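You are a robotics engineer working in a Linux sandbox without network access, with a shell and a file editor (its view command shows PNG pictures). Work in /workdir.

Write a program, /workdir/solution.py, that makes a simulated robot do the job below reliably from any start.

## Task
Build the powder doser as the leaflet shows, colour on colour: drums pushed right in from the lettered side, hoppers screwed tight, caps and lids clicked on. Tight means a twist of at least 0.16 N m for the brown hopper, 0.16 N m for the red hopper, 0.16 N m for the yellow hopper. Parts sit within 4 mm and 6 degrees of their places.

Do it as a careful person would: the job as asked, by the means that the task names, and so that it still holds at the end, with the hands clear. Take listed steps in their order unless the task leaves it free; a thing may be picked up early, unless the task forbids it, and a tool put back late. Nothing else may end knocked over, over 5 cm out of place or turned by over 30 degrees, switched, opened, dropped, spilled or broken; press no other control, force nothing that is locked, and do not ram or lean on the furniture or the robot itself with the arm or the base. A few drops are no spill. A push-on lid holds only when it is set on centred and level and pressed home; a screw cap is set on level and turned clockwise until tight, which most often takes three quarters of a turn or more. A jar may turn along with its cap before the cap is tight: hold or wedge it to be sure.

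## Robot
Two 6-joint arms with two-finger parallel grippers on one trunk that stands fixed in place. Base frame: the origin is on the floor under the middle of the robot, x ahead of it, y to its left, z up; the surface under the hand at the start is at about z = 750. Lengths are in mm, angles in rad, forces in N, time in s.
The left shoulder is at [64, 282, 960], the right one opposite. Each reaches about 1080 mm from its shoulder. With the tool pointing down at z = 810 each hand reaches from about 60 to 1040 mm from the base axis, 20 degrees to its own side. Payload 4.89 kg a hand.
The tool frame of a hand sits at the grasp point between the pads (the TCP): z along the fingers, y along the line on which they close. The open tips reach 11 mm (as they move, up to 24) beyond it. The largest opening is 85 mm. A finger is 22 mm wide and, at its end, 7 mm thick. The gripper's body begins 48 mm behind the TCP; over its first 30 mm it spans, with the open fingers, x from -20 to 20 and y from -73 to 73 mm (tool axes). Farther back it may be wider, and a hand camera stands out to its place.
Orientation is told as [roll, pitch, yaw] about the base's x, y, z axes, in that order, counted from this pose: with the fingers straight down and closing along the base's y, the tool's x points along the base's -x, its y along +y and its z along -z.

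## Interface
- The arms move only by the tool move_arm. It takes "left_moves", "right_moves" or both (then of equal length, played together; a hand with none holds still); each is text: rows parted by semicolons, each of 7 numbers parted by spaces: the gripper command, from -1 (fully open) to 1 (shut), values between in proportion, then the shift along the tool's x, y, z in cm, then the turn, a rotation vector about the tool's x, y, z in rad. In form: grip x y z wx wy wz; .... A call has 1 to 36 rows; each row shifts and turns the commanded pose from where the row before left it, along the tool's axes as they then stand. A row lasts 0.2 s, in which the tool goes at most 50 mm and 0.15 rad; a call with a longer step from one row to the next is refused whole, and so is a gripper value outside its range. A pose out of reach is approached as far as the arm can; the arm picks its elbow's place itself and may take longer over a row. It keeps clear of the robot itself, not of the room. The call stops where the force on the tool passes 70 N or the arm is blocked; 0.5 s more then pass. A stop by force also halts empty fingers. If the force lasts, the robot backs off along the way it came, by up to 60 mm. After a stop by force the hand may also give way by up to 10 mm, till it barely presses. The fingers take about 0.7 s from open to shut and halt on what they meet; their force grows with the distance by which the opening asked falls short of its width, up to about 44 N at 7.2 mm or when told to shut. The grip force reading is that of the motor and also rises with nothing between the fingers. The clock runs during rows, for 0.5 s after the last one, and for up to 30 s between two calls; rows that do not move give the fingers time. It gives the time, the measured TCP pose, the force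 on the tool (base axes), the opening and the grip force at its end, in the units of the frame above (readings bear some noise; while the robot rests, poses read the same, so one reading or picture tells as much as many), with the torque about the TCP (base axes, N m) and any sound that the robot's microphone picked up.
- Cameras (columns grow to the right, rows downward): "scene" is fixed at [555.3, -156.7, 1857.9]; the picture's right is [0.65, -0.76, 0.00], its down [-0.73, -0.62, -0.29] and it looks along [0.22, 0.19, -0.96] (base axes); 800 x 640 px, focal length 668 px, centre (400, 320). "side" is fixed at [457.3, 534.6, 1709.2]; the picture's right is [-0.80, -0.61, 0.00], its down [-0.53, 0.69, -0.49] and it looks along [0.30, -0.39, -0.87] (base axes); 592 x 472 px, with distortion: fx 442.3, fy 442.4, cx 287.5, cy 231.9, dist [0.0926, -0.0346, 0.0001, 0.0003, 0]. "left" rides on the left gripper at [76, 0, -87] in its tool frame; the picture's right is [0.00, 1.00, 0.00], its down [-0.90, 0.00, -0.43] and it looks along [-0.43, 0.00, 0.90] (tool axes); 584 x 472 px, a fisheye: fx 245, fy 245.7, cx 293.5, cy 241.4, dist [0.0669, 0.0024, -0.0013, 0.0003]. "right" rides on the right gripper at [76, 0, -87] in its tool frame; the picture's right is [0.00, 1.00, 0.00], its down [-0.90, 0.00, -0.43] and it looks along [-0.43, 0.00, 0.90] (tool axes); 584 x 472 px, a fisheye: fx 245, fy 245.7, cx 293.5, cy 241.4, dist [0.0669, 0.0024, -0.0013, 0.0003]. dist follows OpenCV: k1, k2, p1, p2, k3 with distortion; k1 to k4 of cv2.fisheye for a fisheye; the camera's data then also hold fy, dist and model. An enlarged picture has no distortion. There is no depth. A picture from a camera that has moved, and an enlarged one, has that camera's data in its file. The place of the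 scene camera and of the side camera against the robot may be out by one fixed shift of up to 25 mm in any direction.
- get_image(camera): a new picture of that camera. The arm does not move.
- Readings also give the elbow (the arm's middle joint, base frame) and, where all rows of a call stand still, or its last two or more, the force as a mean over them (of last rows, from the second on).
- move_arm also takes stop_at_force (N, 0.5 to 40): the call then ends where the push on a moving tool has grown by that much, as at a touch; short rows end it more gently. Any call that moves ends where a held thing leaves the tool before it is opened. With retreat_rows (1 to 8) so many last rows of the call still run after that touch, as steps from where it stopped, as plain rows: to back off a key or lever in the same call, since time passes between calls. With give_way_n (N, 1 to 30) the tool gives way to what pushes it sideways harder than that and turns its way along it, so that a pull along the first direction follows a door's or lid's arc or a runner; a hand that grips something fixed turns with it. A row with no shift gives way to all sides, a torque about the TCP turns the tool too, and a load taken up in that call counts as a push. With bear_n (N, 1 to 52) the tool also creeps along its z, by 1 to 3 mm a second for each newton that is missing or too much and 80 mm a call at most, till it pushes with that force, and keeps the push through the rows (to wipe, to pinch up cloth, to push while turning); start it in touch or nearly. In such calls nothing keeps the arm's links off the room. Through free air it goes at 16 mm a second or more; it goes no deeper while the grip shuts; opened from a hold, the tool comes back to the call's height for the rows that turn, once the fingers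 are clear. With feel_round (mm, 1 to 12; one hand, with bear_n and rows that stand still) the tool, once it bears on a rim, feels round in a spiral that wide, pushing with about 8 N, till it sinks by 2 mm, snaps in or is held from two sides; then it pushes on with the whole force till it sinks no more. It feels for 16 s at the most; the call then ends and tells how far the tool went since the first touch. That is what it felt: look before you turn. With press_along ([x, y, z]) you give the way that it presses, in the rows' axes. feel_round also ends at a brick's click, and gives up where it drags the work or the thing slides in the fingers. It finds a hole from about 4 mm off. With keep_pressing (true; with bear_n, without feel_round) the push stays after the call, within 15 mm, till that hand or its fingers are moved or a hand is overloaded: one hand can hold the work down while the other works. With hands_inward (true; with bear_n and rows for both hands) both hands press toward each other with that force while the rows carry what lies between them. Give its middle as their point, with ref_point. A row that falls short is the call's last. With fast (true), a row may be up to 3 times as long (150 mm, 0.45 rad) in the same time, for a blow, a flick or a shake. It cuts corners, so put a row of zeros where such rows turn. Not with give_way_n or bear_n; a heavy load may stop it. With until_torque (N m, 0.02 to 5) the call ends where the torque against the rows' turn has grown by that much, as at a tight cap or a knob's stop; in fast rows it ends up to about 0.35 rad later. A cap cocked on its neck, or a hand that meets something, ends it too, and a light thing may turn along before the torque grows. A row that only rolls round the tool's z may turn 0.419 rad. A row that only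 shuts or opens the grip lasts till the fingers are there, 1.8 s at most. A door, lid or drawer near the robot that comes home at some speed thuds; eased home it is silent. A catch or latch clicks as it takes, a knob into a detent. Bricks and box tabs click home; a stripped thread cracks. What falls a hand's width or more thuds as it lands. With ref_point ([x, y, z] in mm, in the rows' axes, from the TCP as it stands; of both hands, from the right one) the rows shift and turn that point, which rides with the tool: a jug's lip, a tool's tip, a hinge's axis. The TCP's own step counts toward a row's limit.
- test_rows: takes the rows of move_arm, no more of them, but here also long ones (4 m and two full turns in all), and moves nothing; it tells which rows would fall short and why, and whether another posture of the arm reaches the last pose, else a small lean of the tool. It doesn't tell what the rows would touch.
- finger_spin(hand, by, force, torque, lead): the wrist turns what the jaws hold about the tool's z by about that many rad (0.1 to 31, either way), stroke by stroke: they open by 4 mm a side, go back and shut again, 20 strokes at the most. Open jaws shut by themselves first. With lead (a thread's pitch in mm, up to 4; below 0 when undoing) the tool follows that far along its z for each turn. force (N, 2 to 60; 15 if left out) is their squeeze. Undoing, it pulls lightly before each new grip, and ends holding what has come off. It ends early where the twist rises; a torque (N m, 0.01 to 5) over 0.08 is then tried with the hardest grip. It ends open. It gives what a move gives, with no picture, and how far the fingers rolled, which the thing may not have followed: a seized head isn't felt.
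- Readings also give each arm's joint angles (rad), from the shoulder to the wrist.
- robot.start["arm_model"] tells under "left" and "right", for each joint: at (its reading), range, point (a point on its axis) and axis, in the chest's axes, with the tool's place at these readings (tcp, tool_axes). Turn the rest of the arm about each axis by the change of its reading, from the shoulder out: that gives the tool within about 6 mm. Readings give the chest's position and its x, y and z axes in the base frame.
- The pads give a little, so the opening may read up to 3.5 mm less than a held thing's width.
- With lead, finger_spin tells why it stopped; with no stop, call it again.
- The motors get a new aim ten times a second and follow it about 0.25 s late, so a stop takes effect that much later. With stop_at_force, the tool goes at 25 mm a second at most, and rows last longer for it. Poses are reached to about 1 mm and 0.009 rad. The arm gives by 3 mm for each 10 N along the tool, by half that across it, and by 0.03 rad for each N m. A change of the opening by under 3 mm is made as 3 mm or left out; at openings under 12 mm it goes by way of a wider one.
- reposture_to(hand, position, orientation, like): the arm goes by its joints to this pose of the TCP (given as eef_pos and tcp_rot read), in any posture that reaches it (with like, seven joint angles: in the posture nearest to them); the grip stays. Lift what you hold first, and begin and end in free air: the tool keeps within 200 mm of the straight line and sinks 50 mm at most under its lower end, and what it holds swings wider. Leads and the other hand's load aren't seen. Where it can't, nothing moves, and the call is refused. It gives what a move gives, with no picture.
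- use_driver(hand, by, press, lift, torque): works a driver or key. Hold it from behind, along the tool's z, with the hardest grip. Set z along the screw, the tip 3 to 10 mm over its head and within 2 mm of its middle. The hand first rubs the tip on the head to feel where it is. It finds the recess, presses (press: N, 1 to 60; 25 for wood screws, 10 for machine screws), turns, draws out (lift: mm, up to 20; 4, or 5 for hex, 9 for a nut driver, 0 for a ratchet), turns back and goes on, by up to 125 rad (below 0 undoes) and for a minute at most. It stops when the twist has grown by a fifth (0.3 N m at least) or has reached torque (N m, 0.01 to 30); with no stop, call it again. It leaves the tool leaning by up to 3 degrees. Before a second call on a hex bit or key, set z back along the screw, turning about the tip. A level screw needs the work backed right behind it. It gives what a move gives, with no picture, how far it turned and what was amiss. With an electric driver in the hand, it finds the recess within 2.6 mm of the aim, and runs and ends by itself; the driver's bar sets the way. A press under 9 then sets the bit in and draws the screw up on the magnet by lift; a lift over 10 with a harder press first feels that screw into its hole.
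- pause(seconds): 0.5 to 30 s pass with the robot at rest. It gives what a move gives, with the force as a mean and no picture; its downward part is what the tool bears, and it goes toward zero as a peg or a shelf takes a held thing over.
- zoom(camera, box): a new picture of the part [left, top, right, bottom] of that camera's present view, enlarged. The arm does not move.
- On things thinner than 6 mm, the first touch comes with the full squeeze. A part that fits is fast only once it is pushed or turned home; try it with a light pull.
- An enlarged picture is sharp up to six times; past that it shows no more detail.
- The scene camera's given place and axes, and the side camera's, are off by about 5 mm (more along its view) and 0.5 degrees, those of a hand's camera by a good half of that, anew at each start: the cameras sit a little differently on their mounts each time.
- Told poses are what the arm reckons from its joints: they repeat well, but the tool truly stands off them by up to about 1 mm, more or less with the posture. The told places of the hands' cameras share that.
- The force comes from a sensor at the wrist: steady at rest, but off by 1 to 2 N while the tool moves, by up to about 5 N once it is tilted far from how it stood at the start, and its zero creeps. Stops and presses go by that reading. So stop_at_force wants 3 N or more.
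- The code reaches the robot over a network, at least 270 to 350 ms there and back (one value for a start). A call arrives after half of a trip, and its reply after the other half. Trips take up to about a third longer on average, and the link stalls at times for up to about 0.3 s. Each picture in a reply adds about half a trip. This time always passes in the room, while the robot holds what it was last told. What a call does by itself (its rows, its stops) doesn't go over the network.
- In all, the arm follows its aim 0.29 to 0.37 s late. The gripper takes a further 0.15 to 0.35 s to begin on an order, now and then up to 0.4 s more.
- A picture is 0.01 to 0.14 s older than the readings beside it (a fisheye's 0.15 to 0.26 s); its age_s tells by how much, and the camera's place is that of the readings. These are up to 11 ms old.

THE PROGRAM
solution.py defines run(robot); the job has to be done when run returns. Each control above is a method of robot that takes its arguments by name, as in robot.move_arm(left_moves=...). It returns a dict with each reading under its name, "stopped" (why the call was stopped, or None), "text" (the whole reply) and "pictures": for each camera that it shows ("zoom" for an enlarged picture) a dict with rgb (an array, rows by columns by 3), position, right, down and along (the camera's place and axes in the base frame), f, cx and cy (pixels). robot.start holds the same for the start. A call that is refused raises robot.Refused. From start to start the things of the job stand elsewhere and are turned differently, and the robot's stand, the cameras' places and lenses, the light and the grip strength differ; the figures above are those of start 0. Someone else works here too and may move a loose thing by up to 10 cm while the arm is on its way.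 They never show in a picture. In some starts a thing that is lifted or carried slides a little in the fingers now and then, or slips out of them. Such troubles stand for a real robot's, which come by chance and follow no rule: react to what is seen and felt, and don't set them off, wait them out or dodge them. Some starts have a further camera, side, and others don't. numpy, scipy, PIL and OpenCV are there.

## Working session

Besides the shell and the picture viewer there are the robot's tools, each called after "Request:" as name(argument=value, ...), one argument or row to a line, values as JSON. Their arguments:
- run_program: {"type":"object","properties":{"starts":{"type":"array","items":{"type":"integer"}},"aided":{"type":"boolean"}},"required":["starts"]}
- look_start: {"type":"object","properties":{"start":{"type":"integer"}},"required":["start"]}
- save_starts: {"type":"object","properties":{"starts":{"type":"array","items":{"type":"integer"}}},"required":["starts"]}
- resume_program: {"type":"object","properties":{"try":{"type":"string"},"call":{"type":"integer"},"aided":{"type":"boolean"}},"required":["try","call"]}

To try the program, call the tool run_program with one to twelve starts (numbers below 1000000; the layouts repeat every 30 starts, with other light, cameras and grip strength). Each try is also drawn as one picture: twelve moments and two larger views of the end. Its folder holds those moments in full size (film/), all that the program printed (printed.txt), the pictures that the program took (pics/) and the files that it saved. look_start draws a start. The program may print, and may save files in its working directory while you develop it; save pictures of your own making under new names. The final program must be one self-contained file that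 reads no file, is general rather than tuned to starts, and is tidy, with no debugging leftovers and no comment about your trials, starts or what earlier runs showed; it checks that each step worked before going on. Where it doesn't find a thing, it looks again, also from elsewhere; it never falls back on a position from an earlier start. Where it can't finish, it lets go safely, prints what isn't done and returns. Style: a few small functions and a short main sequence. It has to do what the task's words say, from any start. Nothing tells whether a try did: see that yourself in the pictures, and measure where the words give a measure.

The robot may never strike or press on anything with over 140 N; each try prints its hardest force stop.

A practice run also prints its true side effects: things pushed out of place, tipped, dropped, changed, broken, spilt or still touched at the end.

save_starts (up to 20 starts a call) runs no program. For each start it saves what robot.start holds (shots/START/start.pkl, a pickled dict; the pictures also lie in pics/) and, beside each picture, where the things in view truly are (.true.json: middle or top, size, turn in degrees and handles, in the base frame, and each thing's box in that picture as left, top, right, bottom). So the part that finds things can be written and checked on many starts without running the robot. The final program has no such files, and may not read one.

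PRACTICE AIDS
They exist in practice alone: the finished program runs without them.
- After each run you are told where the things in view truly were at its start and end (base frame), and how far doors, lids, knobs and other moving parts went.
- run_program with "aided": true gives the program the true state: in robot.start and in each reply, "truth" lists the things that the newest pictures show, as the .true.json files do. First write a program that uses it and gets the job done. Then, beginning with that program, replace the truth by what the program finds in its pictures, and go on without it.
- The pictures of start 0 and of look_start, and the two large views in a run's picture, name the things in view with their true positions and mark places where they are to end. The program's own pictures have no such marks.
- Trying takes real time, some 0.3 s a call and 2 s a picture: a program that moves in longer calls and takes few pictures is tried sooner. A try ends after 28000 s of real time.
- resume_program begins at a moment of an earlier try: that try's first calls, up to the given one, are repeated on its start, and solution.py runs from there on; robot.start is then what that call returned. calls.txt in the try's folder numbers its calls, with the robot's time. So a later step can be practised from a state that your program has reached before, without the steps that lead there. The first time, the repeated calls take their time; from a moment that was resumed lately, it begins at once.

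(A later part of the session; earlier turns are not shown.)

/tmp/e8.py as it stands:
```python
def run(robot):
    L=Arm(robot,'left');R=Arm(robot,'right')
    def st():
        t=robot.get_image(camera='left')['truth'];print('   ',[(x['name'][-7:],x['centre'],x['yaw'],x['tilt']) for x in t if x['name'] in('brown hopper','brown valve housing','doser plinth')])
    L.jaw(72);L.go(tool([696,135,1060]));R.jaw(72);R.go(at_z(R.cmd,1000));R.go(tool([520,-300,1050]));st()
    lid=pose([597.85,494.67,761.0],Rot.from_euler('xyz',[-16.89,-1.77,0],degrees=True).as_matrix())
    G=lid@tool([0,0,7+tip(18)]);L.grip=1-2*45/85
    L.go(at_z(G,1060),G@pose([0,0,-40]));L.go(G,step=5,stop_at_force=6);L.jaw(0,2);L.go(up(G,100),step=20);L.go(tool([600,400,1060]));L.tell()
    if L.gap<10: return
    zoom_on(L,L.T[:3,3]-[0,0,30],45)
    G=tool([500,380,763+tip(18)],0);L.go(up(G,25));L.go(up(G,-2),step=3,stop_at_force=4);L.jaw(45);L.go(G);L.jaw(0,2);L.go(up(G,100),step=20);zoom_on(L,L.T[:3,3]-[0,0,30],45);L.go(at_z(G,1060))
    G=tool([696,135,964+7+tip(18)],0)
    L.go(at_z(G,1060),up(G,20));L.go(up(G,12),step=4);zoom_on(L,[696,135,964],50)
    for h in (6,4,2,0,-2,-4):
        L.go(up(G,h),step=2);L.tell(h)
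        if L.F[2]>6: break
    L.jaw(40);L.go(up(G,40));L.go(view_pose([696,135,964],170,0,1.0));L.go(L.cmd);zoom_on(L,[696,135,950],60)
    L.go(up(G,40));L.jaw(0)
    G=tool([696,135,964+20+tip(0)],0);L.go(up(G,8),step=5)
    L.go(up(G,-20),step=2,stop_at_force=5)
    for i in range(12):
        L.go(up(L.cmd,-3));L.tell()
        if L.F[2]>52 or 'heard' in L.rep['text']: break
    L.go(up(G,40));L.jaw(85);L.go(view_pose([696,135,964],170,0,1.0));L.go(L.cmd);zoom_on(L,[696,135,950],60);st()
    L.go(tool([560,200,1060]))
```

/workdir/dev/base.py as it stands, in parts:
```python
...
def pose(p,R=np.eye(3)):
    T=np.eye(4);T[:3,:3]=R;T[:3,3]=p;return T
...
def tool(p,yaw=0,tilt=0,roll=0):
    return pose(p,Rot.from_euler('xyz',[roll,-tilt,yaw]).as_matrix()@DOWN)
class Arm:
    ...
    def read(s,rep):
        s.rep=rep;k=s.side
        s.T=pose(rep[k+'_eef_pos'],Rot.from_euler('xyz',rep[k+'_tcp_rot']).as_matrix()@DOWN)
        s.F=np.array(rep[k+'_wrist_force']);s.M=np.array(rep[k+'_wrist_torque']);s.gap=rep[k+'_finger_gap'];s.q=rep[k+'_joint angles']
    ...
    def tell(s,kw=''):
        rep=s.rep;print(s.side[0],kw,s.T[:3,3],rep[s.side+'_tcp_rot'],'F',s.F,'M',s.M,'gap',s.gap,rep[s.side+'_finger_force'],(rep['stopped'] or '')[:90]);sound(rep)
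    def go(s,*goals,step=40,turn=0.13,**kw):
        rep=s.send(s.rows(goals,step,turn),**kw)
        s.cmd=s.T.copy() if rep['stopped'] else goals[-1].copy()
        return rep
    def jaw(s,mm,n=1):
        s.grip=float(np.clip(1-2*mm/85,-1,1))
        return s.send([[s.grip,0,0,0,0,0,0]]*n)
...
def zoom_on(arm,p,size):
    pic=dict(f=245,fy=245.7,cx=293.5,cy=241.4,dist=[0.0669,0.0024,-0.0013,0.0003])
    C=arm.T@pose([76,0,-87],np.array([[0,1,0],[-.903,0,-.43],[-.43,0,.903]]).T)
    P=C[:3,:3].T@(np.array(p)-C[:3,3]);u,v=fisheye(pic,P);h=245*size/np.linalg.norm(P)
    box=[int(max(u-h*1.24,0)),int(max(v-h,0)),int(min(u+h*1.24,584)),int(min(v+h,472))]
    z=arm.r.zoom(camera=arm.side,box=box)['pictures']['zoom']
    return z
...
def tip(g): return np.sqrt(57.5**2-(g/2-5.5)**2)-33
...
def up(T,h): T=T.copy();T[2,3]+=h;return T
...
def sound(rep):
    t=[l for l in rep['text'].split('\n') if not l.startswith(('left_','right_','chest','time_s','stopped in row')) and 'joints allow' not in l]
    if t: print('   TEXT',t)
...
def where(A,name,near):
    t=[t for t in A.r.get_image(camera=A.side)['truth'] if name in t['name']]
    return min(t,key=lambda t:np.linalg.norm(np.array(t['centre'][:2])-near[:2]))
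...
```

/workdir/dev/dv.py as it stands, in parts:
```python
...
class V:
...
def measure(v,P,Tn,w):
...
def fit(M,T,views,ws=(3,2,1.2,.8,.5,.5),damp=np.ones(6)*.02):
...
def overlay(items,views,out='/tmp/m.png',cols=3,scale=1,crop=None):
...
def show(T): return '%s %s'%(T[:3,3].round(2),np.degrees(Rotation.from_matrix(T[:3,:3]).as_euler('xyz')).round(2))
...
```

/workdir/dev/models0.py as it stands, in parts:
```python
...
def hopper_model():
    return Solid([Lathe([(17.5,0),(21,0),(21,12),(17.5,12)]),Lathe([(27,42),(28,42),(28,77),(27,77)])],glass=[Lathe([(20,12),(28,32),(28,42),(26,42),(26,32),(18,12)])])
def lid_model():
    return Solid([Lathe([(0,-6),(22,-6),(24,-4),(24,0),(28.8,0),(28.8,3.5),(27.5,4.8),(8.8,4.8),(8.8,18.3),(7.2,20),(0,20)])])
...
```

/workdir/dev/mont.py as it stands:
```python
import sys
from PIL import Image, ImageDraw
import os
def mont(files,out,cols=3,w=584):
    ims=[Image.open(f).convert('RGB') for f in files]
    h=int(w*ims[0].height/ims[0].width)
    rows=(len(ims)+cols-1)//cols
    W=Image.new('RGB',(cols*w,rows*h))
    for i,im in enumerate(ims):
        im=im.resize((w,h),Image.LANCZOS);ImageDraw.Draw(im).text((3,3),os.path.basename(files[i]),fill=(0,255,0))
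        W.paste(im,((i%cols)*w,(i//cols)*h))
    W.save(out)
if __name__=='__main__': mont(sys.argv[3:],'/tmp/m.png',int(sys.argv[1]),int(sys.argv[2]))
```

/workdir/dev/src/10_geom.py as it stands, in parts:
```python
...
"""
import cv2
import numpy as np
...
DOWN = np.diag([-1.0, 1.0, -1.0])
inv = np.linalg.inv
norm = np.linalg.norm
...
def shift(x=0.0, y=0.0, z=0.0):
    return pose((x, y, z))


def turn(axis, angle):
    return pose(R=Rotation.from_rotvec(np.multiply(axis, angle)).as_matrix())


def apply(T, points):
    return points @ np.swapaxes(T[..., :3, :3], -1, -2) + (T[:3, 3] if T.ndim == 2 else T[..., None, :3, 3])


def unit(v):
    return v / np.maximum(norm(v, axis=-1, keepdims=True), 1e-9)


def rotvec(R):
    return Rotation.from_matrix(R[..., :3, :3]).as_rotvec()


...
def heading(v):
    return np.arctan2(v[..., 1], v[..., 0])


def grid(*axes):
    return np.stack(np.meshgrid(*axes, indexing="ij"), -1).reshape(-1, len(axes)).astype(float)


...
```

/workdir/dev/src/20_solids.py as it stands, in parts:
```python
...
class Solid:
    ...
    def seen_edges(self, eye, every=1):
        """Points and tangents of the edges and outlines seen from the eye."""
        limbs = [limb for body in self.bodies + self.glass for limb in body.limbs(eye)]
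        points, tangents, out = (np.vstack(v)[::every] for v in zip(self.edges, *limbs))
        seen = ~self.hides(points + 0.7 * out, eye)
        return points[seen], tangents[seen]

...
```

Request:
resume_program(
  try="runs/017_start14",
  call=200,
  aided=true,
)

```text
start 14: the program ran to its end; ended at 544 s after 52 calls; force stops 0; side effects: none; picture: runs/020_start14/film.png
truly, at the start (base frame, mm): doser plinth middle [695.0, 50.0, 758.0], turned -90.0 degrees; doser bridge middle [819.0, 44.0, 758.0], turned -87.0 degrees; beech upright middle [818.0, 268.0, 813.0], turned -88.0 degrees; beech upright middle [805.0, -165.0, 813.0], turned -90.0 degrees; portion cup middle [618.0, 272.0, 778.0], turned -88.0 degrees; brown valve housing middle [557.0, 160.0, 779.0], turned 74.0 degrees; dosing drum middle [616.0, 357.0, 776.0], turned -88.0 degrees; portion cup middle [525.0, 267.0, 768.0], turned -13.0 degrees; red valve housing middle [587.0, -52.0, 779.0], turned 40.0 degrees; dosing drum middle [574.0, -186.0, 771.0], turned 61.0 degrees; portion cup middle [869.0, -239.0, 768.0], turned -56.0 degrees; yellow valve housing middle [879.0, -320.0, 779.0], turned 29.0 degrees; dosing drum middle [605.0, -295.0, 776.0], turned -90.0 degrees; black locking cap middle [833.0, 360.0, 768.0], turned 143.0 degrees; black locking cap middle [782.0, -263.0, 768.0], turned -58.0 degrees; brown hopper middle [871.0, 460.0, 782.0], turned -20.0 degrees
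truly, at the end (base frame, mm): doser plinth middle [695.0, 50.0, 758.0], turned -90.0 degrees; doser bridge middle [696.0, 49.0, 844.0], turned -90.0 degrees; beech upright middle [696.0, 194.0, 809.0], turned -90.0 degrees; beech upright middle [695.0, -95.0, 809.0], turned -90.0 degrees; portion cup middle [696.0, 49.0, 774.0], turned -89.0 degrees; brown valve housing middle [696.0, 134.0, 866.0], turned -92.0 degrees; dosing drum middle [684.0, 135.0, 868.0], turned -92.0 degrees; portion cup middle [694.0, 134.0, 774.0], turned -13.0 degrees; red valve housing middle [587.0, -52.0, 779.0], turned 40.0 degrees; dosing drum middle [574.0, -186.0, 771.0], turned 61.0 degrees; portion cup middle [695.0, -35.0, 774.0], turned -56.0 degrees; yellow valve housing middle [879.0, -320.0, 779.0], turned 29.0 degrees; dosing drum middle [605.0, -295.0, 776.0], turned -90.0 degrees; black locking cap middle [696.0, 194.0, 861.0], turned 148.0 degrees; black locking cap middle [695.0, -95.0, 861.0], turned -59.0 degrees; brown hopper middle [696.0, 134.0, 925.0], turned 89.0 degrees
    [(' plinth', [695.0, 50.0, 758.0], -90.0, 0), ('housing', [696.0, 135.0, 866.0], -92.0, 0), (' hopper', [696.0, 135.0, 925.0], 89.0, 0)]
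l {'stop_at_force': 6} [607.3 505.9 790.2] [-0.292, -0.031, -0.023] F [0.3 1.  0.5] M [-0.14  0.04  0.01] gap 45.4 0.0 
l  [ 607.5  402.1 1059.5] [0.002, 0.0, -0.024] F [-0.1  0.9 -0.7] M [-0.16 -0.01  0.01] gap 17.9 35.0 
l {'stop_at_force': 4} [507.  384.3 785.3] [0.002, -0.002, -0.025] F [-0.2  0.8  1.6] M [-0.13  0.03  0.06] gap 17.9 34.9 
l 6 [ 695.9  134.1 1001.7] [0.002, -0.002, -0.025] F [-0.1  0.8  0.1] M [-0.14 -0.02  0.01] gap 17.6 34.7 
l 4 [ 696.1  134.2 1000.7] [0.002, -0.002, -0.025] F [-0.5  1.1  3.3] M [-0.15  0.    0.01] gap 17.6 34.6 
l 2 [ 696.2  134.2 1000.7] [0.002, 0.0, -0.025] F [-1.   1.   8.2] M [-0.09  0.09  0.01] gap 17.6 34.4 
l {'stop_at_force': 5} [ 696.   134.3 1013. ] [-0.002, -0.002, -0.024] F [-0.4  0.5  0.8] M [-0.08 -0.05  0.02] gap 0.0 24.7 stopped in row 5 (left hand): the force on the tool changed by as much as was asked; the c
l  [ 696.   134.3 1012.8] [-0.002, -0.003, -0.024] F [-0.7  1.   5.9] M [-0.12 -0.01  0.01] gap 0.0 24.9 
l  [ 696.1  134.2 1012.7] [-0.002, -0.003, -0.024] F [-1.3  1.  12.1] M [-0.06  0.04  0.02] gap 0.0 25.3 
l  [ 696.4  134.5 1012.7] [-0.004, -0.003, -0.024] F [-2.1 -0.2 17.8] M [-0.08  0.11  0.03] gap 0.0 25.3 
l  [ 696.4  134.2 1012.6] [-0.004, -0.005, -0.024] F [-2.3  1.2 23.9] M [-0.06  0.18  0.03] gap 0.0 24.4 
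l  [ 696.5  134.1 1012.5] [-0.003, -0.007, -0.024] F [-3.   1.6 29.5] M [-0.04  0.2   0.03] gap 0.0 24.3 
l  [ 696.5  134.3 1012.5] [-0.003, -0.007, -0.024] F [-3.1  0.5 35.4] M [-0.07  0.32  0.05] gap 0.0 25.2 
l  [ 695.9  134.2 1012.2] [-0.005, -0.011, -0.025] F [-2.6  0.9 39. ] M [-0.05  0.27  0.03] gap 0.0 24.8 
l  [ 696.2  134.  1012.2] [-0.003, -0.011, -0.025] F [-3.6  2.1 45.2] M [-0.03  0.37  0.04] gap 0.0 25.2 
l  [ 696.   134.  1012.1] [-0.005, -0.012, -0.025] F [-3.2  1.9 50.7] M [-0.04  0.4   0.03] gap 0.0 24.4 
l  [ 696.1  134.3 1012. ] [-0.007, -0.012, -0.024] F [-3.9  0.4 56.4] M [-0.05  0.46  0.05] gap 0.0 24.6 
    [(' plinth', [695.0, 50.0, 758.0], -90.0, 0), ('housing', [696.0, 134.0, 866.0], -92.0, 0), (' hopper', [696.0, 134.0, 925.0], 89.0, 0)]
```

```bash
cd /workdir && R=$(ls -d runs/* | tail -1); tail -1 $R/calls.txt; head -9 $R/printed.txt | cut -c1-130; python3 dev/mont.py 5 280 $R/pics/*zoom.png
```

```text
252 544.0 s move_arm
    [(' plinth', [695.0, 50.0, 758.0], -90.0, 0), ('housing', [696.0, 135.0, 866.0], -92.0, 0), (' hopper', [696.0, 135.0, 925.0],
l {'stop_at_force': 6} [607.3 505.9 790.2] [-0.292, -0.031, -0.023] F [0.3 1.  0.5] M [-0.14  0.04  0.01] gap 45.4 0.0 
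l  [ 607.5  402.1 1059.5] [0.002, 0.0, -0.024] F [-0.1  0.9 -0.7] M [-0.16 -0.01  0.01] gap 17.9 35.0 
l {'stop_at_force': 4} [507.  384.3 785.3] [0.002, -0.002, -0.025] F [-0.2  0.8  1.6] M [-0.13  0.03  0.06] gap 17.9 34.9 
l 6 [ 695.9  134.1 1001.7] [0.002, -0.002, -0.025] F [-0.1  0.8  0.1] M [-0.14 -0.02  0.01] gap 17.6 34.7 
l 4 [ 696.1  134.2 1000.7] [0.002, -0.002, -0.025] F [-0.5  1.1  3.3] M [-0.15  0.    0.01] gap 17.6 34.6 
l 2 [ 696.2  134.2 1000.7] [0.002, 0.0, -0.025] F [-1.   1.   8.2] M [-0.09  0.09  0.01] gap 17.6 34.4 
l {'stop_at_force': 5} [ 696.   134.3 1013. ] [-0.002, -0.002, -0.024] F [-0.4  0.5  0.8] M [-0.08 -0.05  0.02] gap 0.0 24.7 stopp
l  [ 696.   134.3 1012.8] [-0.002, -0.003, -0.024] F [-0.7  1.   5.9] M [-0.12 -0.01  0.01] gap 0.0 24.9 
```

View /tmp/m.png

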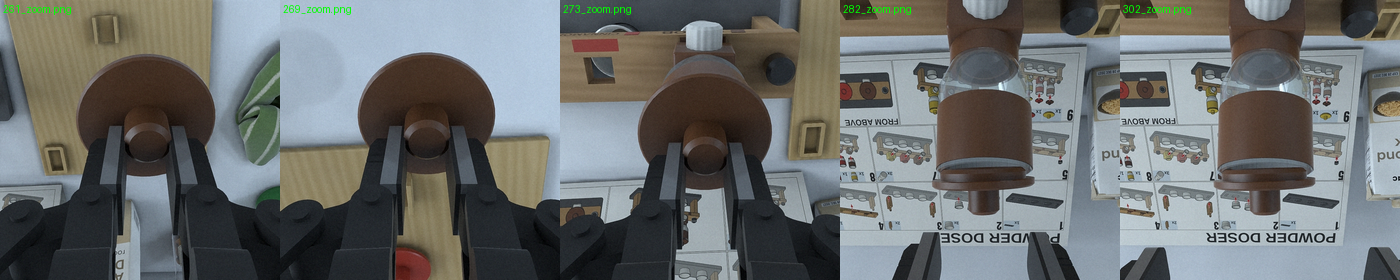

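```bash
cd /workdir && cat > /tmp/f.py <<'EOF'
exec(open('dev/dv.py').read());exec(open('dev/models0.py').read())
mount=pickle.load(open('/tmp/mountL.pkl','rb'))
L=lid_model();H=hopper_model()
def score(M,T,v):
    p,t=M.seen_edges(apply(inv(T),v.C[:3,3]));uv,n,off,st=measure(v,apply(T,p),t@T[:3,:3].T,2);return (st*(abs(off)<1.5)).mean()
out=[]
for n,p in ((269,(507,384,856)),(273,(696,134.2,976)),(302,(696,134.2,968))):
    v=V(f'runs/020_start14/pics/{n}_zoom.png',mount);res=[]
    for dx in (-6,-3,0,3,6):
      for dz in (-4,0,4):
        for tl in (-.25,0,.25):
            T=fit(L,pose(p)@shift(dx,0,dz)@turn(Y,tl),[v],ws=(3,2,1,.5),damp=np.array([.02,.02,.02,.02,.02,5]));res.append((score(L,T,v),T))
    res.sort(key=lambda r:-r[0])
    for s,T in res[:2]: print(n,round(s,2),show(T))
    overlay([(L,res[0][1])],[v],cols=1,scale=.8,out='/tmp/a.png');out.append(cv2.imread('/tmp/a.png'))
cv2.imwrite('/tmp/m.png',np.hstack(out))
EOF
python3 /tmp/f.py
```

```text
269 0.49 [497.51 384.73 854.15] [0.49 1.14 0.01]
269 0.44 [497.75 384.78 858.33] [  1.37 -14.69  -0.01]
273 0.5 [687.63 134.88 973.1 ] [ 0.03 -0.08 -0.  ]
273 0.41 [687.25 134.84 982.02] [  1.55 -15.51  -0.01]
302 0.73 [691.7 134.9 967.4] [-1.88 14.94 -0.01]
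302 0.72 [691.44 134.89 967.42] [-1.83 14.89 -0.01]
```

View /tmp/m.png

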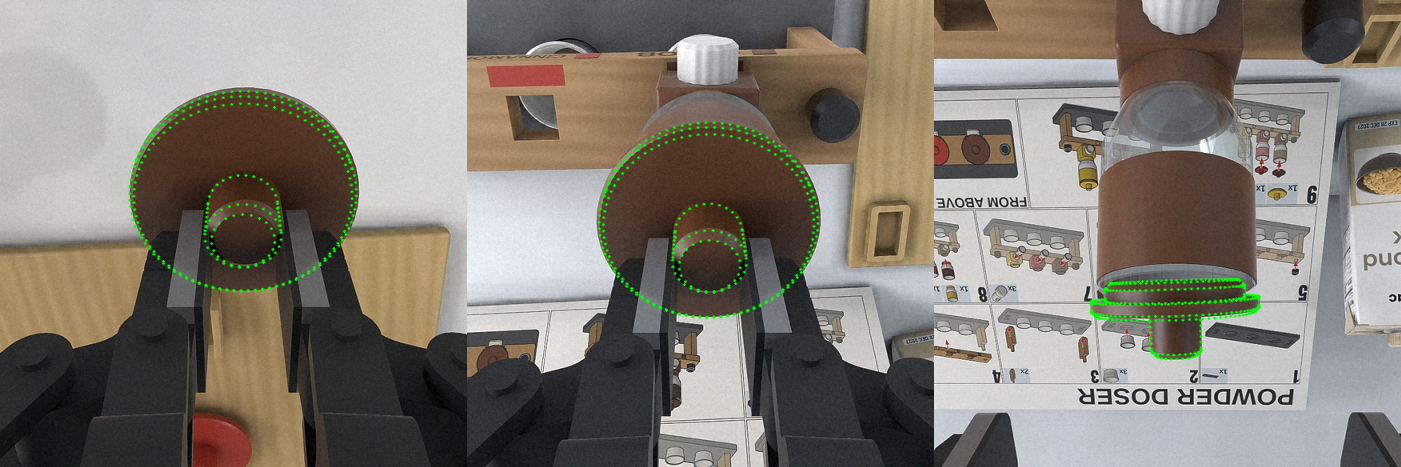

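```bash
cd /workdir
python3 - <<'EOF'
s=open('/tmp/e8.py').read()
i=s.index("    zoom_on(L,L.T[:3,3]-[0,0,30],45)\n");j=s.index("    G=tool([696,135,964+7+tip(18)],0)\n")
s=s[:i]+s[j:]
s=s.replace("R.jaw(72);","L.cmd=L.T.copy();L.go(tool([696,135,1060]));R.jaw(72);")
s=s.replace("for h in (6,4,2,0,-2,-4):","for h in (6,4,2,0,-2,-4,-6):").replace("L.go(up(G,h),step=2);L.tell(h)","L.go(up(G,h),step=2);print(h,L.T[2,3],L.F)")
s=s.replace("L.go(up(L.cmd,-3));L.tell()","L.go(up(L.cmd,-3));print(L.T[2,3],L.F);sound(L.rep)").replace(" or 'heard' in L.rep['text']","")
open('/tmp/e8.py','w').write(s)
EOF
cat dev/base.py /tmp/e8.py > solution.py
```

```text
(no output)
```

Request:
resume_program(
  try="runs/017_start14",
  call=200,
  aided=true,
)

```text
start 14: the program ran to its end; ended at 534 s after 47 calls; force stops 0; side effects: none; picture: runs/021_start14/film.png
truly, at the start (base frame, mm): doser plinth middle [695.0, 50.0, 758.0], turned -90.0 degrees; doser bridge middle [819.0, 44.0, 758.0], turned -87.0 degrees; beech upright middle [818.0, 268.0, 813.0], turned -88.0 degrees; beech upright middle [805.0, -165.0, 813.0], turned -90.0 degrees; portion cup middle [618.0, 272.0, 778.0], turned -88.0 degrees; brown valve housing middle [557.0, 160.0, 779.0], turned 74.0 degrees; dosing drum middle [616.0, 357.0, 776.0], turned -88.0 degrees; portion cup middle [525.0, 267.0, 768.0], turned -13.0 degrees; red valve housing middle [587.0, -52.0, 779.0], turned 40.0 degrees; dosing drum middle [574.0, -186.0, 771.0], turned 61.0 degrees; portion cup middle [869.0, -239.0, 768.0], turned -56.0 degrees; yellow valve housing middle [879.0, -320.0, 779.0], turned 29.0 degrees; dosing drum middle [605.0, -295.0, 776.0], turned -90.0 degrees; black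 locking cap middle [833.0, 360.0, 768.0], turned 143.0 degrees; black locking cap middle [782.0, -263.0, 768.0], turned -58.0 degrees; brown hopper middle [871.0, 460.0, 782.0], turned -20.0 degrees
truly, at the end (base frame, mm): doser plinth middle [695.0, 50.0, 758.0], turned -90.0 degrees; doser bridge middle [696.0, 49.0, 844.0], turned -90.0 degrees; beech upright middle [696.0, 194.0, 809.0], turned -90.0 degrees; beech upright middle [695.0, -96.0, 809.0], turned -90.0 degrees; portion cup middle [696.0, 49.0, 774.0], turned -89.0 degrees; brown valve housing middle [696.0, 134.0, 866.0], turned -92.0 degrees; dosing drum middle [684.0, 135.0, 868.0], turned -92.0 degrees; portion cup middle [694.0, 134.0, 774.0], turned -13.0 degrees; red valve housing middle [587.0, -52.0, 779.0], turned 40.0 degrees; dosing drum middle [574.0, -186.0, 771.0], turned 61.0 degrees; portion cup middle [695.0, -35.0, 774.0], turned -56.0 degrees; yellow valve housing middle [879.0, -320.0, 779.0], turned 29.0 degrees; dosing drum middle [605.0, -295.0, 776.0], turned -90.0 degrees; black locking cap middle [696.0, 194.0, 861.0], turned 148.0 degrees; black locking cap middle [695.0, -96.0, 861.0], turned -59.0 degrees; brown hopper middle [696.0, 134.0, 925.0], turned 90.0 degrees
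    [(' plinth', [695.0, 50.0, 758.0], -90.0, 0), ('housing', [696.0, 135.0, 866.0], -92.0, 0), (' hopper', [696.0, 135.0, 925.0], 89.0, 0)]
l {'stop_at_force': 6} [598.  503.6 792.1] [-0.292, -0.028, 0.002] F [0.  1.  0.6] M [-0.11 -0.01  0.01] gap 45.4 0.1 
l  [ 601.1  399.6 1060.2] [0.003, 0.002, 0.0] F [ 0.   0.6 -0.5] M [-0.1  0.   0. ] gap 17.9 34.8 
6 1001.2 [0.2 0.7 0. ]
4 999.3 [-0.4  1.   0.2]
2 997.5 [ 0.1  1.4 -0.1]
0 995.5 [-0.1  1.2  1.3]
-2 995.2 [0.  1.3 3.7]
-4 995.0 [-0.3  1.6  7.8]
l {'stop_at_force': 5} [ 696.6  134.6 1009. ] [0.005, -0.002, 0.0] F [-0.2  0.7  1. ] M [-0.1  -0.02  0.03] gap 0.0 24.8 stopped in row 7 (left hand): the force on the tool changed by as much as was asked; the c
1008.9 [-0.2  1.   5.9]
1008.7 [-0.7  1.3 11.7]
1007.7 [-1.6  2.2 16.6]
   TEXT ['heard: snap']
1007.6 [-2.   1.8 21.8]
1007.5 [-1.2  1.1 27.1]
1007.5 [-2.5  2.2 33.1]
1007.5 [-2.6  1.7 36.8]
1007.4 [-2.5  2.1 42.7]
1007.3 [-3.3  2.1 48.3]
1007.3 [-3.6  2.7 54.3]
    [(' plinth', [695.0, 50.0, 758.0], -90.0, 0), ('housing', [696.0, 134.0, 866.0], -92.0, 0), (' hopper', [696.0, 134.0, 925.0], 90.0, 0)]
```

```bash
cd /workdir
python3 - <<'EOF'
import pickle,numpy as np
for s in (14,3):
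    st=pickle.load(open(f'/workdir/shots/{s}/start.pkl','rb'))
    if s==14:
        print([k for k in st if k not in('pictures',)])
        for side in ('left','right'):
            m=st['arm_model'][side]
            print(side,{k:v for k,v in m.items() if k!='joints'})
            for j in m['joints']: print('  ',j)
        print({k:v for k,v in st['pictures']['left'].items() if k!='rgb'})
    print(s,st['chest position'],st['chest axes'],st['left_eef_pos'],st['right_eef_pos'])
for s in range(20):
    st=pickle.load(open(f'/workdir/shots/{s}/start.pkl','rb'));print(s,st['chest position'],np.round(st['left_eef_pos']),np.round(st['right_eef_pos']),st['left_tcp_rot'][2],end=' | ')
EOF
```

```text
['stopped', 'text', 'time_s', 'left_eef_pos', 'left_tcp_rot', 'left_wrist_force', 'left_wrist_torque', 'left_finger_gap', 'left_finger_force', 'left_joint angles', 'left_elbow', 'right_eef_pos', 'right_tcp_rot', 'right_wrist_force', 'right_wrist_torque', 'right_finger_gap', 'right_finger_force', 'right_joint angles', 'right_elbow', 'chest position', 'chest axes', 'arm_model']
left {'at': [-0.05498, 0.17698, 0.0, 1.52402, 1.70047, 1.5708, -0.05533], 'range': [[-2.96706, 2.96706], [-1.65806, 1.95477], [0.0, 0.0], [0.03491, 2.86234], [-1.15192, 4.76475], [-2.96706, 2.96706], [-3.05433, 3.05433]], 'point': [[60.0, 420.0, 0.0], [67.6, 282.2, 0.0], [67.6, 282.2, 0.0], [135.1, 417.1, 418.4], [523.2, 438.5, 367.5], [530.1, 311.7, 367.5], [629.9, 317.2, 267.5]], 'axis': [[0.0, 0.0, -1.0], [-0.055, 0.9985, 0.0], [0.0, 0.0, 0.0], [-0.055, 0.9985, 0.0], [0.055, -0.9985, 0.0], [0.9985, 0.055, -0.0005], [0.0005, 0.0, 1.0]], 'slides': [False, False, False, False, False, False, False], 'tcp': [629.9, 317.2, 125.4], 'tool_axes': [[-1.0, 0.0003, 0.0005], [0.0003, 1.0, 0.0], [-0.0005, 0.0, -1.0]]}Traceback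 (most recent call last):
  File "<stdin>", line 9, in <module>
KeyError: 'joints'
```

```bash
cd /workdir && python3 - <<'EOF'
import pickle,numpy as np
st=pickle.load(open(f'/workdir/shots/14/start.pkl','rb'))
print(st['arm_model']['right']);print(st['left_joint angles'],st['right_joint angles'])
print({k:v for k,v in st['pictures']['left'].items() if k!='rgb'})
for s in range(20):
    st=pickle.load(open(f'/workdir/shots/{s}/start.pkl','rb'));print(s,st['chest position'],np.round(st['left_eef_pos']),np.round(st['right_eef_pos']),st['left_tcp_rot'][2],st['chest axes'][0][1])
EOF
```

```text
{'at': [0.20071, 0.25639, 0.0, 1.48178, 1.73887, 1.57027, 0.19932], 'range': [[-2.96706, 2.96706], [-1.65806, 1.95477], [0.0, 0.0], [0.03491, 2.86234], [-1.15192, 4.76475], [-2.96706, 2.96706], [-3.05433, 3.05433]], 'point': [[60.0, -420.0, 0.0], [32.5, -284.8, 0.0], [32.5, -284.8, 0.0], [164.2, -391.7, 411.1], [543.0, -314.6, 345.8], [517.7, -190.1, 345.8], [615.7, -170.1, 245.9]], 'axis': [[0.0, 0.0, 1.0], [-0.1994, 0.9799, 0.0], [0.0, 0.0, 0.0], [-0.1994, 0.9799, 0.0], [0.1994, -0.9799, 0.0], [-0.9799, -0.1994, -0.0007], [0.0006, 0.0007, -1.0]], 'slides': [False, False, False, False, False, False, False], 'tcp': [615.8, -170.0, 103.8], 'tool_axes': [[-1.0, -0.0014, -0.0006], [-0.0014, 1.0, 0.0007], [0.0006, 0.0007, -1.0]]}
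[-0.056, 0.176, 0.0, 1.524, 1.7, 1.571, -0.056] [0.201, 0.257, 0.0, 1.482, 1.738, 1.571, 0.199]
{'position': array([ 553.5,  317.7, 1172.4]), 'right': array([-4.0e-04,  1.0e+00, -1.2e-03]), 'down': array([9.034e-01, 8.000e-04, 4.288e-01]), 'along': array([ 4.288e-01, -9.000e-04, -9.034e-01]), 'f': 245.0, 'cx': 293.5, 'cy': 241.4, 'fy': 245.7, 'dist': array([ 0.0669,  0.0024, -0.0013,  0.0003]), 'model': 'fisheye', 'age_s': 0.256}
0 [0.0, 0.1, 959.9] [614. 302. 998.] [ 587. -195. 1075.] 0.0 -0.0002
1 [-0.0, -0.1, 960.0] [543. 140. 997.] [ 720. -284. 1002.] 0.0 -0.0002
2 [-0.0, 0.1, 960.1] [ 556.   69. 1066.] [ 552. -304.  994.] 0.0 -0.0002
3 [-0.0, -0.0, 960.0] [ 551.  238. 1028.] [ 610. -256. 1031.] 0.0 -0.0002
4 [-0.1, -0.1, 960.0] [ 660.  315. 1070.] [ 592. -279. 1037.] 0.0 -0.0002
5 [0.1, 0.1, 960.0] [ 532.  177. 1025.] [ 580. -246. 1095.] -0.002 -0.0002
6 [-0.0, 0.1, 960.1] [ 645.  162. 1036.] [ 617. -391. 1098.] 0.0 0.0
7 [-0.0, 0.2, 960.1] [ 584.  226. 1085.] [ 694. -309. 1039.] 0.0 -0.0002
8 [-0.2, 0.1, 960.1] [ 612.  322. 1028.] [ 522. -202. 1076.] 0.0 0.0
9 [-0.1, -0.2, 960.1] [ 687.  374. 1059.] [ 631. -285. 1017.] -0.002 -0.0002
10 [0.0, -0.1, 960.1] [ 551.  104. 1096.] [ 541. -315. 1049.] 0.0 0.0
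11 [0.1, -0.1, 960.1] [ 582.  303. 1026.] [ 511. -231. 1012.] 0.0 -0.0002
12 [-0.2, -0.0, 959.6] [ 555.  233. 1057.] [ 531. -274. 1080.] 0.0 -0.0002
13 [0.1, 0.1, 960.2] [ 646.  332. 1003.] [ 646. -284. 1051.] 0.0 -0.0002
14 [0.1, 0.1, 959.9] [ 630.  317. 1086.] [ 616. -170. 1064.] 0.0 -0.0002
15 [-0.2, 0.2, 960.1] [688. 247. 994.] [ 660. -330. 1012.] 0.0 -0.0002
16 [-0.1, -0.0, 960.1] [ 688.  197. 1007.] [ 638. -314. 1086.] 0.0 -0.0002
17 [0.1, 0.0, 960.1] [ 530.  182. 1016.] [ 656. -415. 1008.] 0.0 -0.0002
18 [0.0, 0.1, 960.1] [ 521.  210. 1048.] [ 527. -189. 1084.] 0.0 0.0
19 [-0.1, -0.0, 960.0] [ 613.   84. 1005.] [ 601. -417. 1017.] 0.002 0.0
```

```bash
cd /workdir && cat > dev/src/30_arm.py <<'EOF'
# ---------------------------------------------------------------- arms

BASE = np.array([60.0, 420.0, 960.0])
UPPER_ARM, FOREARM, WRIST_ASIDE, WRIST_OUT, HAND = 425.0, 392.0, 134.0, 100.0, 242.0
WIDEST = 85.0


def tip(gap):
    """How far the fingertips stand beyond the TCP at this opening."""
    return np.sqrt(57.5 ** 2 - (gap / 2 - 5.5) ** 2) - 32.5


def hand_boxes(gap):
    """The gripper as boxes (low corner, high corner) in the tool frame; the fingers come first."""
    y, z = gap / 2, tip(gap)
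    finger = np.array([[(-11, y, z - 37.5), (11, y + 7, z)],
                       [(-7.5, y + 7, z - 38), (7.5, y + 15, z - 6.5)],
                       [(-19.5, y, -62), (19.5, y + 18, z - 37.5)],
                       [(-15, y + 18, -62), (15, y + 33, z - 42)]])
    body = [[(-20, -42, -100), (20, 42, -48)], [(-15, -73, -95), (15, 73, -58)],
            [(-56, -38, -125), (38, 38, -82)], [(38, -16, -125), (98, 16, -82)]]
    return np.vstack([finger, np.sort(finger * [1, -1, 1], 1), body])


@cache
def hand_points(gap):
    """Points along the edges and over the ends of the gripper's boxes."""
    points = []
    for i, (low, high) in enumerate(hand_boxes(gap)):
        axes = [np.linspace(a, b, int((b - a) / (5 if i in (0, 1, 4, 5) else 14)) + 2) for a, b in zip(low, high)]
        p = grid(*axes)
        points.append(p[(p[:, 2] == high[2]) | (np.sum((p == low) | (p == high), 1) >= 2)])
    return np.vstack(points)


def aimed(yaw, lean=0.0, toward=0.0):
    """The tool pointing down, turned by `yaw`, then leant so that it points toward a heading."""
    return turn([np.sin(toward), -np.cos(toward), 0], lean) @ turn(Z, yaw) @ pose(R=DOWN)


class Posture:
    """The arm's joints for tool poses, and the strain of getting there (inf: out of reach)."""

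    def __init__(self, side, tools):
        mirror = np.array([1, side, 1])
        along, across = tools[..., :3, 2] * mirror, tools[..., :3, 0] * mirror
        wrist = tools[..., :3, 3] * mirror - BASE - HAND * along
        span = np.maximum(np.hypot(wrist[..., 0], wrist[..., 1]), WRIST_ASIDE + 1)
        swing = heading(wrist) + np.arcsin(WRIST_ASIDE / span)
        out = np.stack([np.cos(swing), np.sin(swing), 0 * swing], -1)
        aside = np.cross(Z, out)
        spindle = unit(np.cross(along, aside))
        knuckle = wrist - WRIST_OUT * spindle + WRIST_ASIDE * aside
        ahead, up = np.sum(knuckle * out, -1), knuckle[..., 2]
        cosine = (ahead ** 2 + up ** 2 - UPPER_ARM ** 2 - FOREARM ** 2) / (2 * UPPER_ARM * FOREARM)
        bend = np.arccos(np.clip(cosine, -1, 1))
        lift = np.arctan2(ahead, up) - np.arctan2(FOREARM * np.sin(bend), UPPER_ARM + FOREARM * np.cos(bend))
        elbow = UPPER_ARM * (np.sin(lift)[..., None] * out + np.cos(lift)[..., None] * Z)
        self.neutral = -spindle * mirror
        self.roll = side * np.arctan2(np.sum(np.cross(spindle, across) * along, -1), -np.sum(spindle * across, -1))
        sideways = np.abs(np.sum(along * aside, -1))
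        fine = (bend > 0.22) & (bend < 2.7) & (ahead > 130) & (sideways < 0.93) & (np.abs(self.roll) < 2.95)
        strain = 3 * np.maximum(0.6 - bend, 0) + 0.04 * self.roll ** 2 + 5 * np.maximum(sideways - 0.75, 0)
        self.strain = np.where(fine, strain, np.inf)
        links = [wrist + 105 * along, wrist + 50 * along, wrist, wrist - WRIST_OUT * spindle, knuckle]
        links += [knuckle + t * (elbow - knuckle) for t in (0.2, 0.4, 0.6, 0.8, 1.0)]
        self.links = (np.stack(links, -2) + BASE) * mirror
        self.radii = np.array([42, 45, 60, 60, 62, 48, 48, 48, 48, 70])


class Arm:
    """One arm with its gripper and camera; remembers the latest readings."""

    def __init__(self, robot, name):
        self.robot, self.name, self.side = robot, name, 1 if name == "left" else -1
        self.read(robot.start)
        self.opening = WIDEST
        self.lens = robot.start["pictures"][name]
        self.camera = Camera(inv(self.pose) @ camera_pose(self.lens))

    def read(self, reply):
        told = {key[len(self.name) + 1:]: value for key, value in reply.items() if key.startswith(self.name + "_")}
        self.pose = pose(told["eef_pos"], Rotation.from_euler("xyz", told["tcp_rot"]).as_matrix() @ DOWN)
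        self.force, self.torque = np.array(told["wrist_force"]), np.array(told["wrist_torque"])
        self.gap, self.stopped, self.text = told["finger_gap"], reply["stopped"], reply["text"]

    def posture(self, tools):
        return Posture(self.side, tools)

    def play(self, steps, **options):
        """Plays steps, each a pose relative to the one before; false if the robot stopped early."""
        grip = 1 - 2 * self.opening / WIDEST
        rows = [" ".join(f"{v:.5f}" for v in (grip, *step[:3, 3] / 10, *rotvec(step))) for step in steps]
        for first in range(0, len(rows), 36):
            self.read(self.robot.move_arm(**{self.name + "_moves": ";".join(rows[first:first + 36])}, **options))
            if self.stopped:
                return False
        return True

    def between(self, a, b, fractions):
        """Poses on the straight way from a to b, with the wrist rolling within its range."""
        t = np.asarray(fractions)[:, None]
        way = np.tile(np.eye(4), (len(t), 1, 1))
        way[:, :3, 3] = a[:3, 3] * (1 - t) + b[:3, 3] * t
        way[:, :3, 2] = along = unit(a[:3, 2] * (1 - t) + b[:3, 2] * t)
        roll = self.posture(a).roll * (1 - t) + self.posture(b).roll * t
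        way[:, :3, 0] = Rotation.from_rotvec(-along * roll).apply(self.posture(way).neutral)
        way[:, :3, 1] = np.cross(along, way[:, :3, 0])
        return way

    def move(self, *goals, step=45.0, **options):
        """Goes through the goals in straight lines, by at most `step` a row, and eases to a halt."""
        way = [self.pose]
        for goal in goals:
            fine = [way[-1], *self.between(way[-1], goal, np.linspace(0, 1, 21)[1:])]
            hops = inv(fine[:-1]) @ fine[1:]
            rows = 20 * max(norm(hops[:, :3, 3], axis=1).max() / step, norm(rotvec(hops), axis=1).max() / 0.14)
            count = max(1, int(np.ceil(rows)))
            ticks = np.arange(1.0, count + 1)
            if goal is goals[-1] and rows * step > 12 and step > 6:
                ticks = np.r_[ticks[:-1], count - 0.25, count - 0.04, count]
            way += list(self.between(way[-1], goal, ticks / count))
        return self.play(inv(way[:-1]) @ way[1:], **options)

    def settle(self, goal):
        """Goes to a nearby goal and takes up what error is left."""
        for _ in range(3):
            error = inv(self.pose) @ goal
            if norm(error[:3, 3]) < 0.35 and norm(rotvec(error)) < 0.005:
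                break
            if not self.move(goal, step=15):
                break

    def jaws(self, opening):
        self.opening = float(np.clip(opening, 0, WIDEST))
        return self.play([np.eye(4)] * 2)

    def snap(self, points):
        """An enlarged picture from the hand camera that takes in these points."""
        p = apply(inv(self.pose @ self.camera.mount), points)
        slopes = np.clip(p[:, :2] / np.maximum(p[:, 2:], 1), -1.4, 1.4)
        middle, half = (slopes.max(0) + slopes.min(0)) / 2, max(np.ptp(slopes, axis=0).max() / 2, 0.2)
        rim = middle + half * np.array([(-1, -1), (-1, 1), (1, -1), (1, 1)])
        off = norm(rim, axis=1, keepdims=True)
        angle = np.arctan(off)
        bent = angle * np.polyval([*self.lens["dist"][::-1], 1], angle ** 2)
        pixels = rim / off * bent * self.lens["f"] + [self.lens["cx"], self.lens["cy"]]
        box = np.clip([*pixels.min(0), *pixels.max(0)], 0, self.lens["rgb"].shape[1::-1] * 2)
        picture = self.robot.zoom(camera=self.name, box=[int(round(v)) for v in box])["pictures"]["zoom"]
        return View(picture, self.camera, self.gap)


EOF
sed -i 's/^import cv2$/from functools import cache, cached_property\n\nimport cv2/' dev/src/10_geom.py
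cat > /tmp/f.py <<'EOF'
import pickle,json
for f in ('10_geom','30_arm'): exec(open(f'/workdir/dev/src/{f}.py').read())
for s in (14,3,7):
    st=pickle.load(open(f'/workdir/shots/{s}/start.pkl','rb'))
    for n,side in (('left',1),('right',-1)):
        T=pose(st[n+'_eef_pos'],Rotation.from_euler('xyz',st[n+'_tcp_rot']).as_matrix()@DOWN);P=Posture(side,T)
        print(n,P.roll.round(3),st[n+'_joint angles'][6],P.links[-1].round(),st[n+'_elbow'],Posture(side,T@turn(Z,-.5)).roll.round(3),P.neutral.round(2))
for s in range(20):
    t={x['name']:x for c in ('scene','left','right') for x in json.load(open(f'/workdir/shots/{s}/pics/000_{c}.true.json'))['things']}
    p,b=t['doser plinth']['centre'],t['doser bridge']['centre']
    def ok(p,z,lean=0): return min(Posture(sd,pose((p[0],p[1],z))@aimed(np.pi/2*sd,lean,-sd*np.pi/2)).strain for sd in (1,-1)).round(1)
    print(s,p[:2],b[:2],'bridge',ok(b,772),ok(b,768,.5),ok(b,768,.8),'hopper',[ok((p[0],p[1]+y),985) for y in (-85,0,85)],'lid',[ok((p[0],p[1]+y),1025) for y in (-85,0,85)])
print(len(hand_points(60)))
EOF
python3 /tmp/f.py | sed 's/np.float64//g'
```

```text
left -0.055 -0.056 [ 135.  424. 1378.] [134.9, 417.2, 1378.0] 0.445 [-1.   -0.05 -0.  ]
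right -0.199 0.199 [ 166. -398. 1371.] [163.7, -392.1, 1371.0] 0.301 [-0.98 -0.2  -0.  ]
left 0.096 0.096 [  91.  417. 1384.] [89.9, 410.0, 1384.0] 0.596 [-1.   0.1 -0. ]
right -0.054 0.054 [ 141. -416. 1377.] [140.2, -408.9, 1377.0] 0.446 [-1.   -0.05 -0.  ]
left 0.112 0.112 [ 115.  414. 1381.] [114.1, 407.0, 1381.1] 0.612 [-0.99  0.11  0.  ]
right 0.037 -0.037 [ 206. -425. 1359.] [205.8, -418.0, 1358.9] 0.537 [-1.    0.04 -0.  ]
0 [864.0, 52.0] [989.0, 56.0] bridge inf inf inf hopper [(inf), (inf), (0.3)] lid [(inf), (inf), (0.8)]
1 [795.0, 0.0] [916.0, 2.0] bridge inf 0.6 0.2 hopper [(0.1), (0.2), (0.1)] lid [(0.1), (0.6), (0.1)]
2 [833.0, -54.0] [968.0, -53.0] bridge inf inf inf hopper [(0.1), (0.4), (0.7)] lid [(0.1), (0.9), (inf)]
3 [767.0, 6.0] [875.0, 0.0] bridge 1.1 0.1 0.1 hopper [(0.1), (0.1), (0.1)] lid [(0.1), (0.1), (0.1)]
4 [845.0, 50.0] [963.0, 52.0] bridge inf inf inf hopper [(1.1), (0.8), (0.1)] lid [(inf), (inf), (0.3)]
5 [726.0, 52.0] [865.0, 43.0] bridge 0.1 0.1 0.1 hopper [(0.1), (0.1), (0.1)] lid [(0.1), (0.1), (0.1)]
6 [749.0, -8.0] [865.0, -9.0] bridge 0.6 0.1 0.1 hopper [(0.1), (0.2), (0.1)] lid [(0.1), (0.2), (0.1)]
7 [739.0, -46.0] [880.0, -45.0] bridge 0.5 0.1 0.1 hopper [(0.1), (0.1), (0.1)] lid [(0.1), (0.1), (0.1)]
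8 [745.0, 100.0] [874.0, 89.0] bridge 0.1 0.1 0.1 hopper [(0.1), (0.1), (0.1)] lid [(0.1), (0.1), (0.1)]
9 [745.0, 50.0] [875.0, 50.0] bridge 0.3 0.1 0.1 hopper [(0.1), (0.1), (0.1)] lid [(0.1), (0.1), (0.1)]
10 [694.0, -53.0] [825.0, -50.0] bridge 0.1 0.1 0.1 hopper [(0.1), (0.1), (0.2)] lid [(0.1), (0.1), (0.2)]
11 [724.0, 103.0] [871.0, 100.0] bridge 0.1 0.1 0.1 hopper [(0.2), (0.1), (0.1)] lid [(0.2), (0.1), (0.1)]
12 [798.0, 45.0] [925.0, 50.0] bridge inf 0.4 0.1 hopper [(0.1), (0.1), (0.1)] lid [(0.2), (0.1), (0.1)]
13 [755.0, 56.0] [868.0, 67.0] bridge 0.1 0.1 0.1 hopper [(0.1), (0.1), (0.1)] lid [(0.1), (0.1), (0.1)]
14 [695.0, 50.0] [819.0, 44.0] bridge 0.1 0.1 0.1 hopper [(0.1), (0.1), (0.1)] lid [(0.1), (0.1), (0.1)]
15 [745.0, 50.0] [881.0, 59.0] bridge 0.3 0.1 0.1 hopper [(0.1), (0.1), (0.1)] lid [(0.1), (0.1), (0.1)]
16 [745.0, 50.0] [872.0, 49.0] bridge 0.2 0.1 0.1 hopper [(0.1), (0.1), (0.1)] lid [(0.1), (0.1), (0.1)]
17 [745.0, 1.0] [879.0, 14.0] bridge 1.0 0.1 0.1 hopper [(0.1), (0.2), (0.1)] lid [(0.1), (0.2), (0.1)]
18 [782.0, 103.0] [921.0, 112.0] bridge 1.0 0.1 0.1 hopper [(0.1), (0.1), (0.1)] lid [(0.1), (0.1), (0.1)]
19 [851.0, -43.0] [965.0, -33.0] bridge inf inf inf hopper [(0.1), (1.2), (1.2)] lid [(0.5), (inf), (inf)]
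644
```

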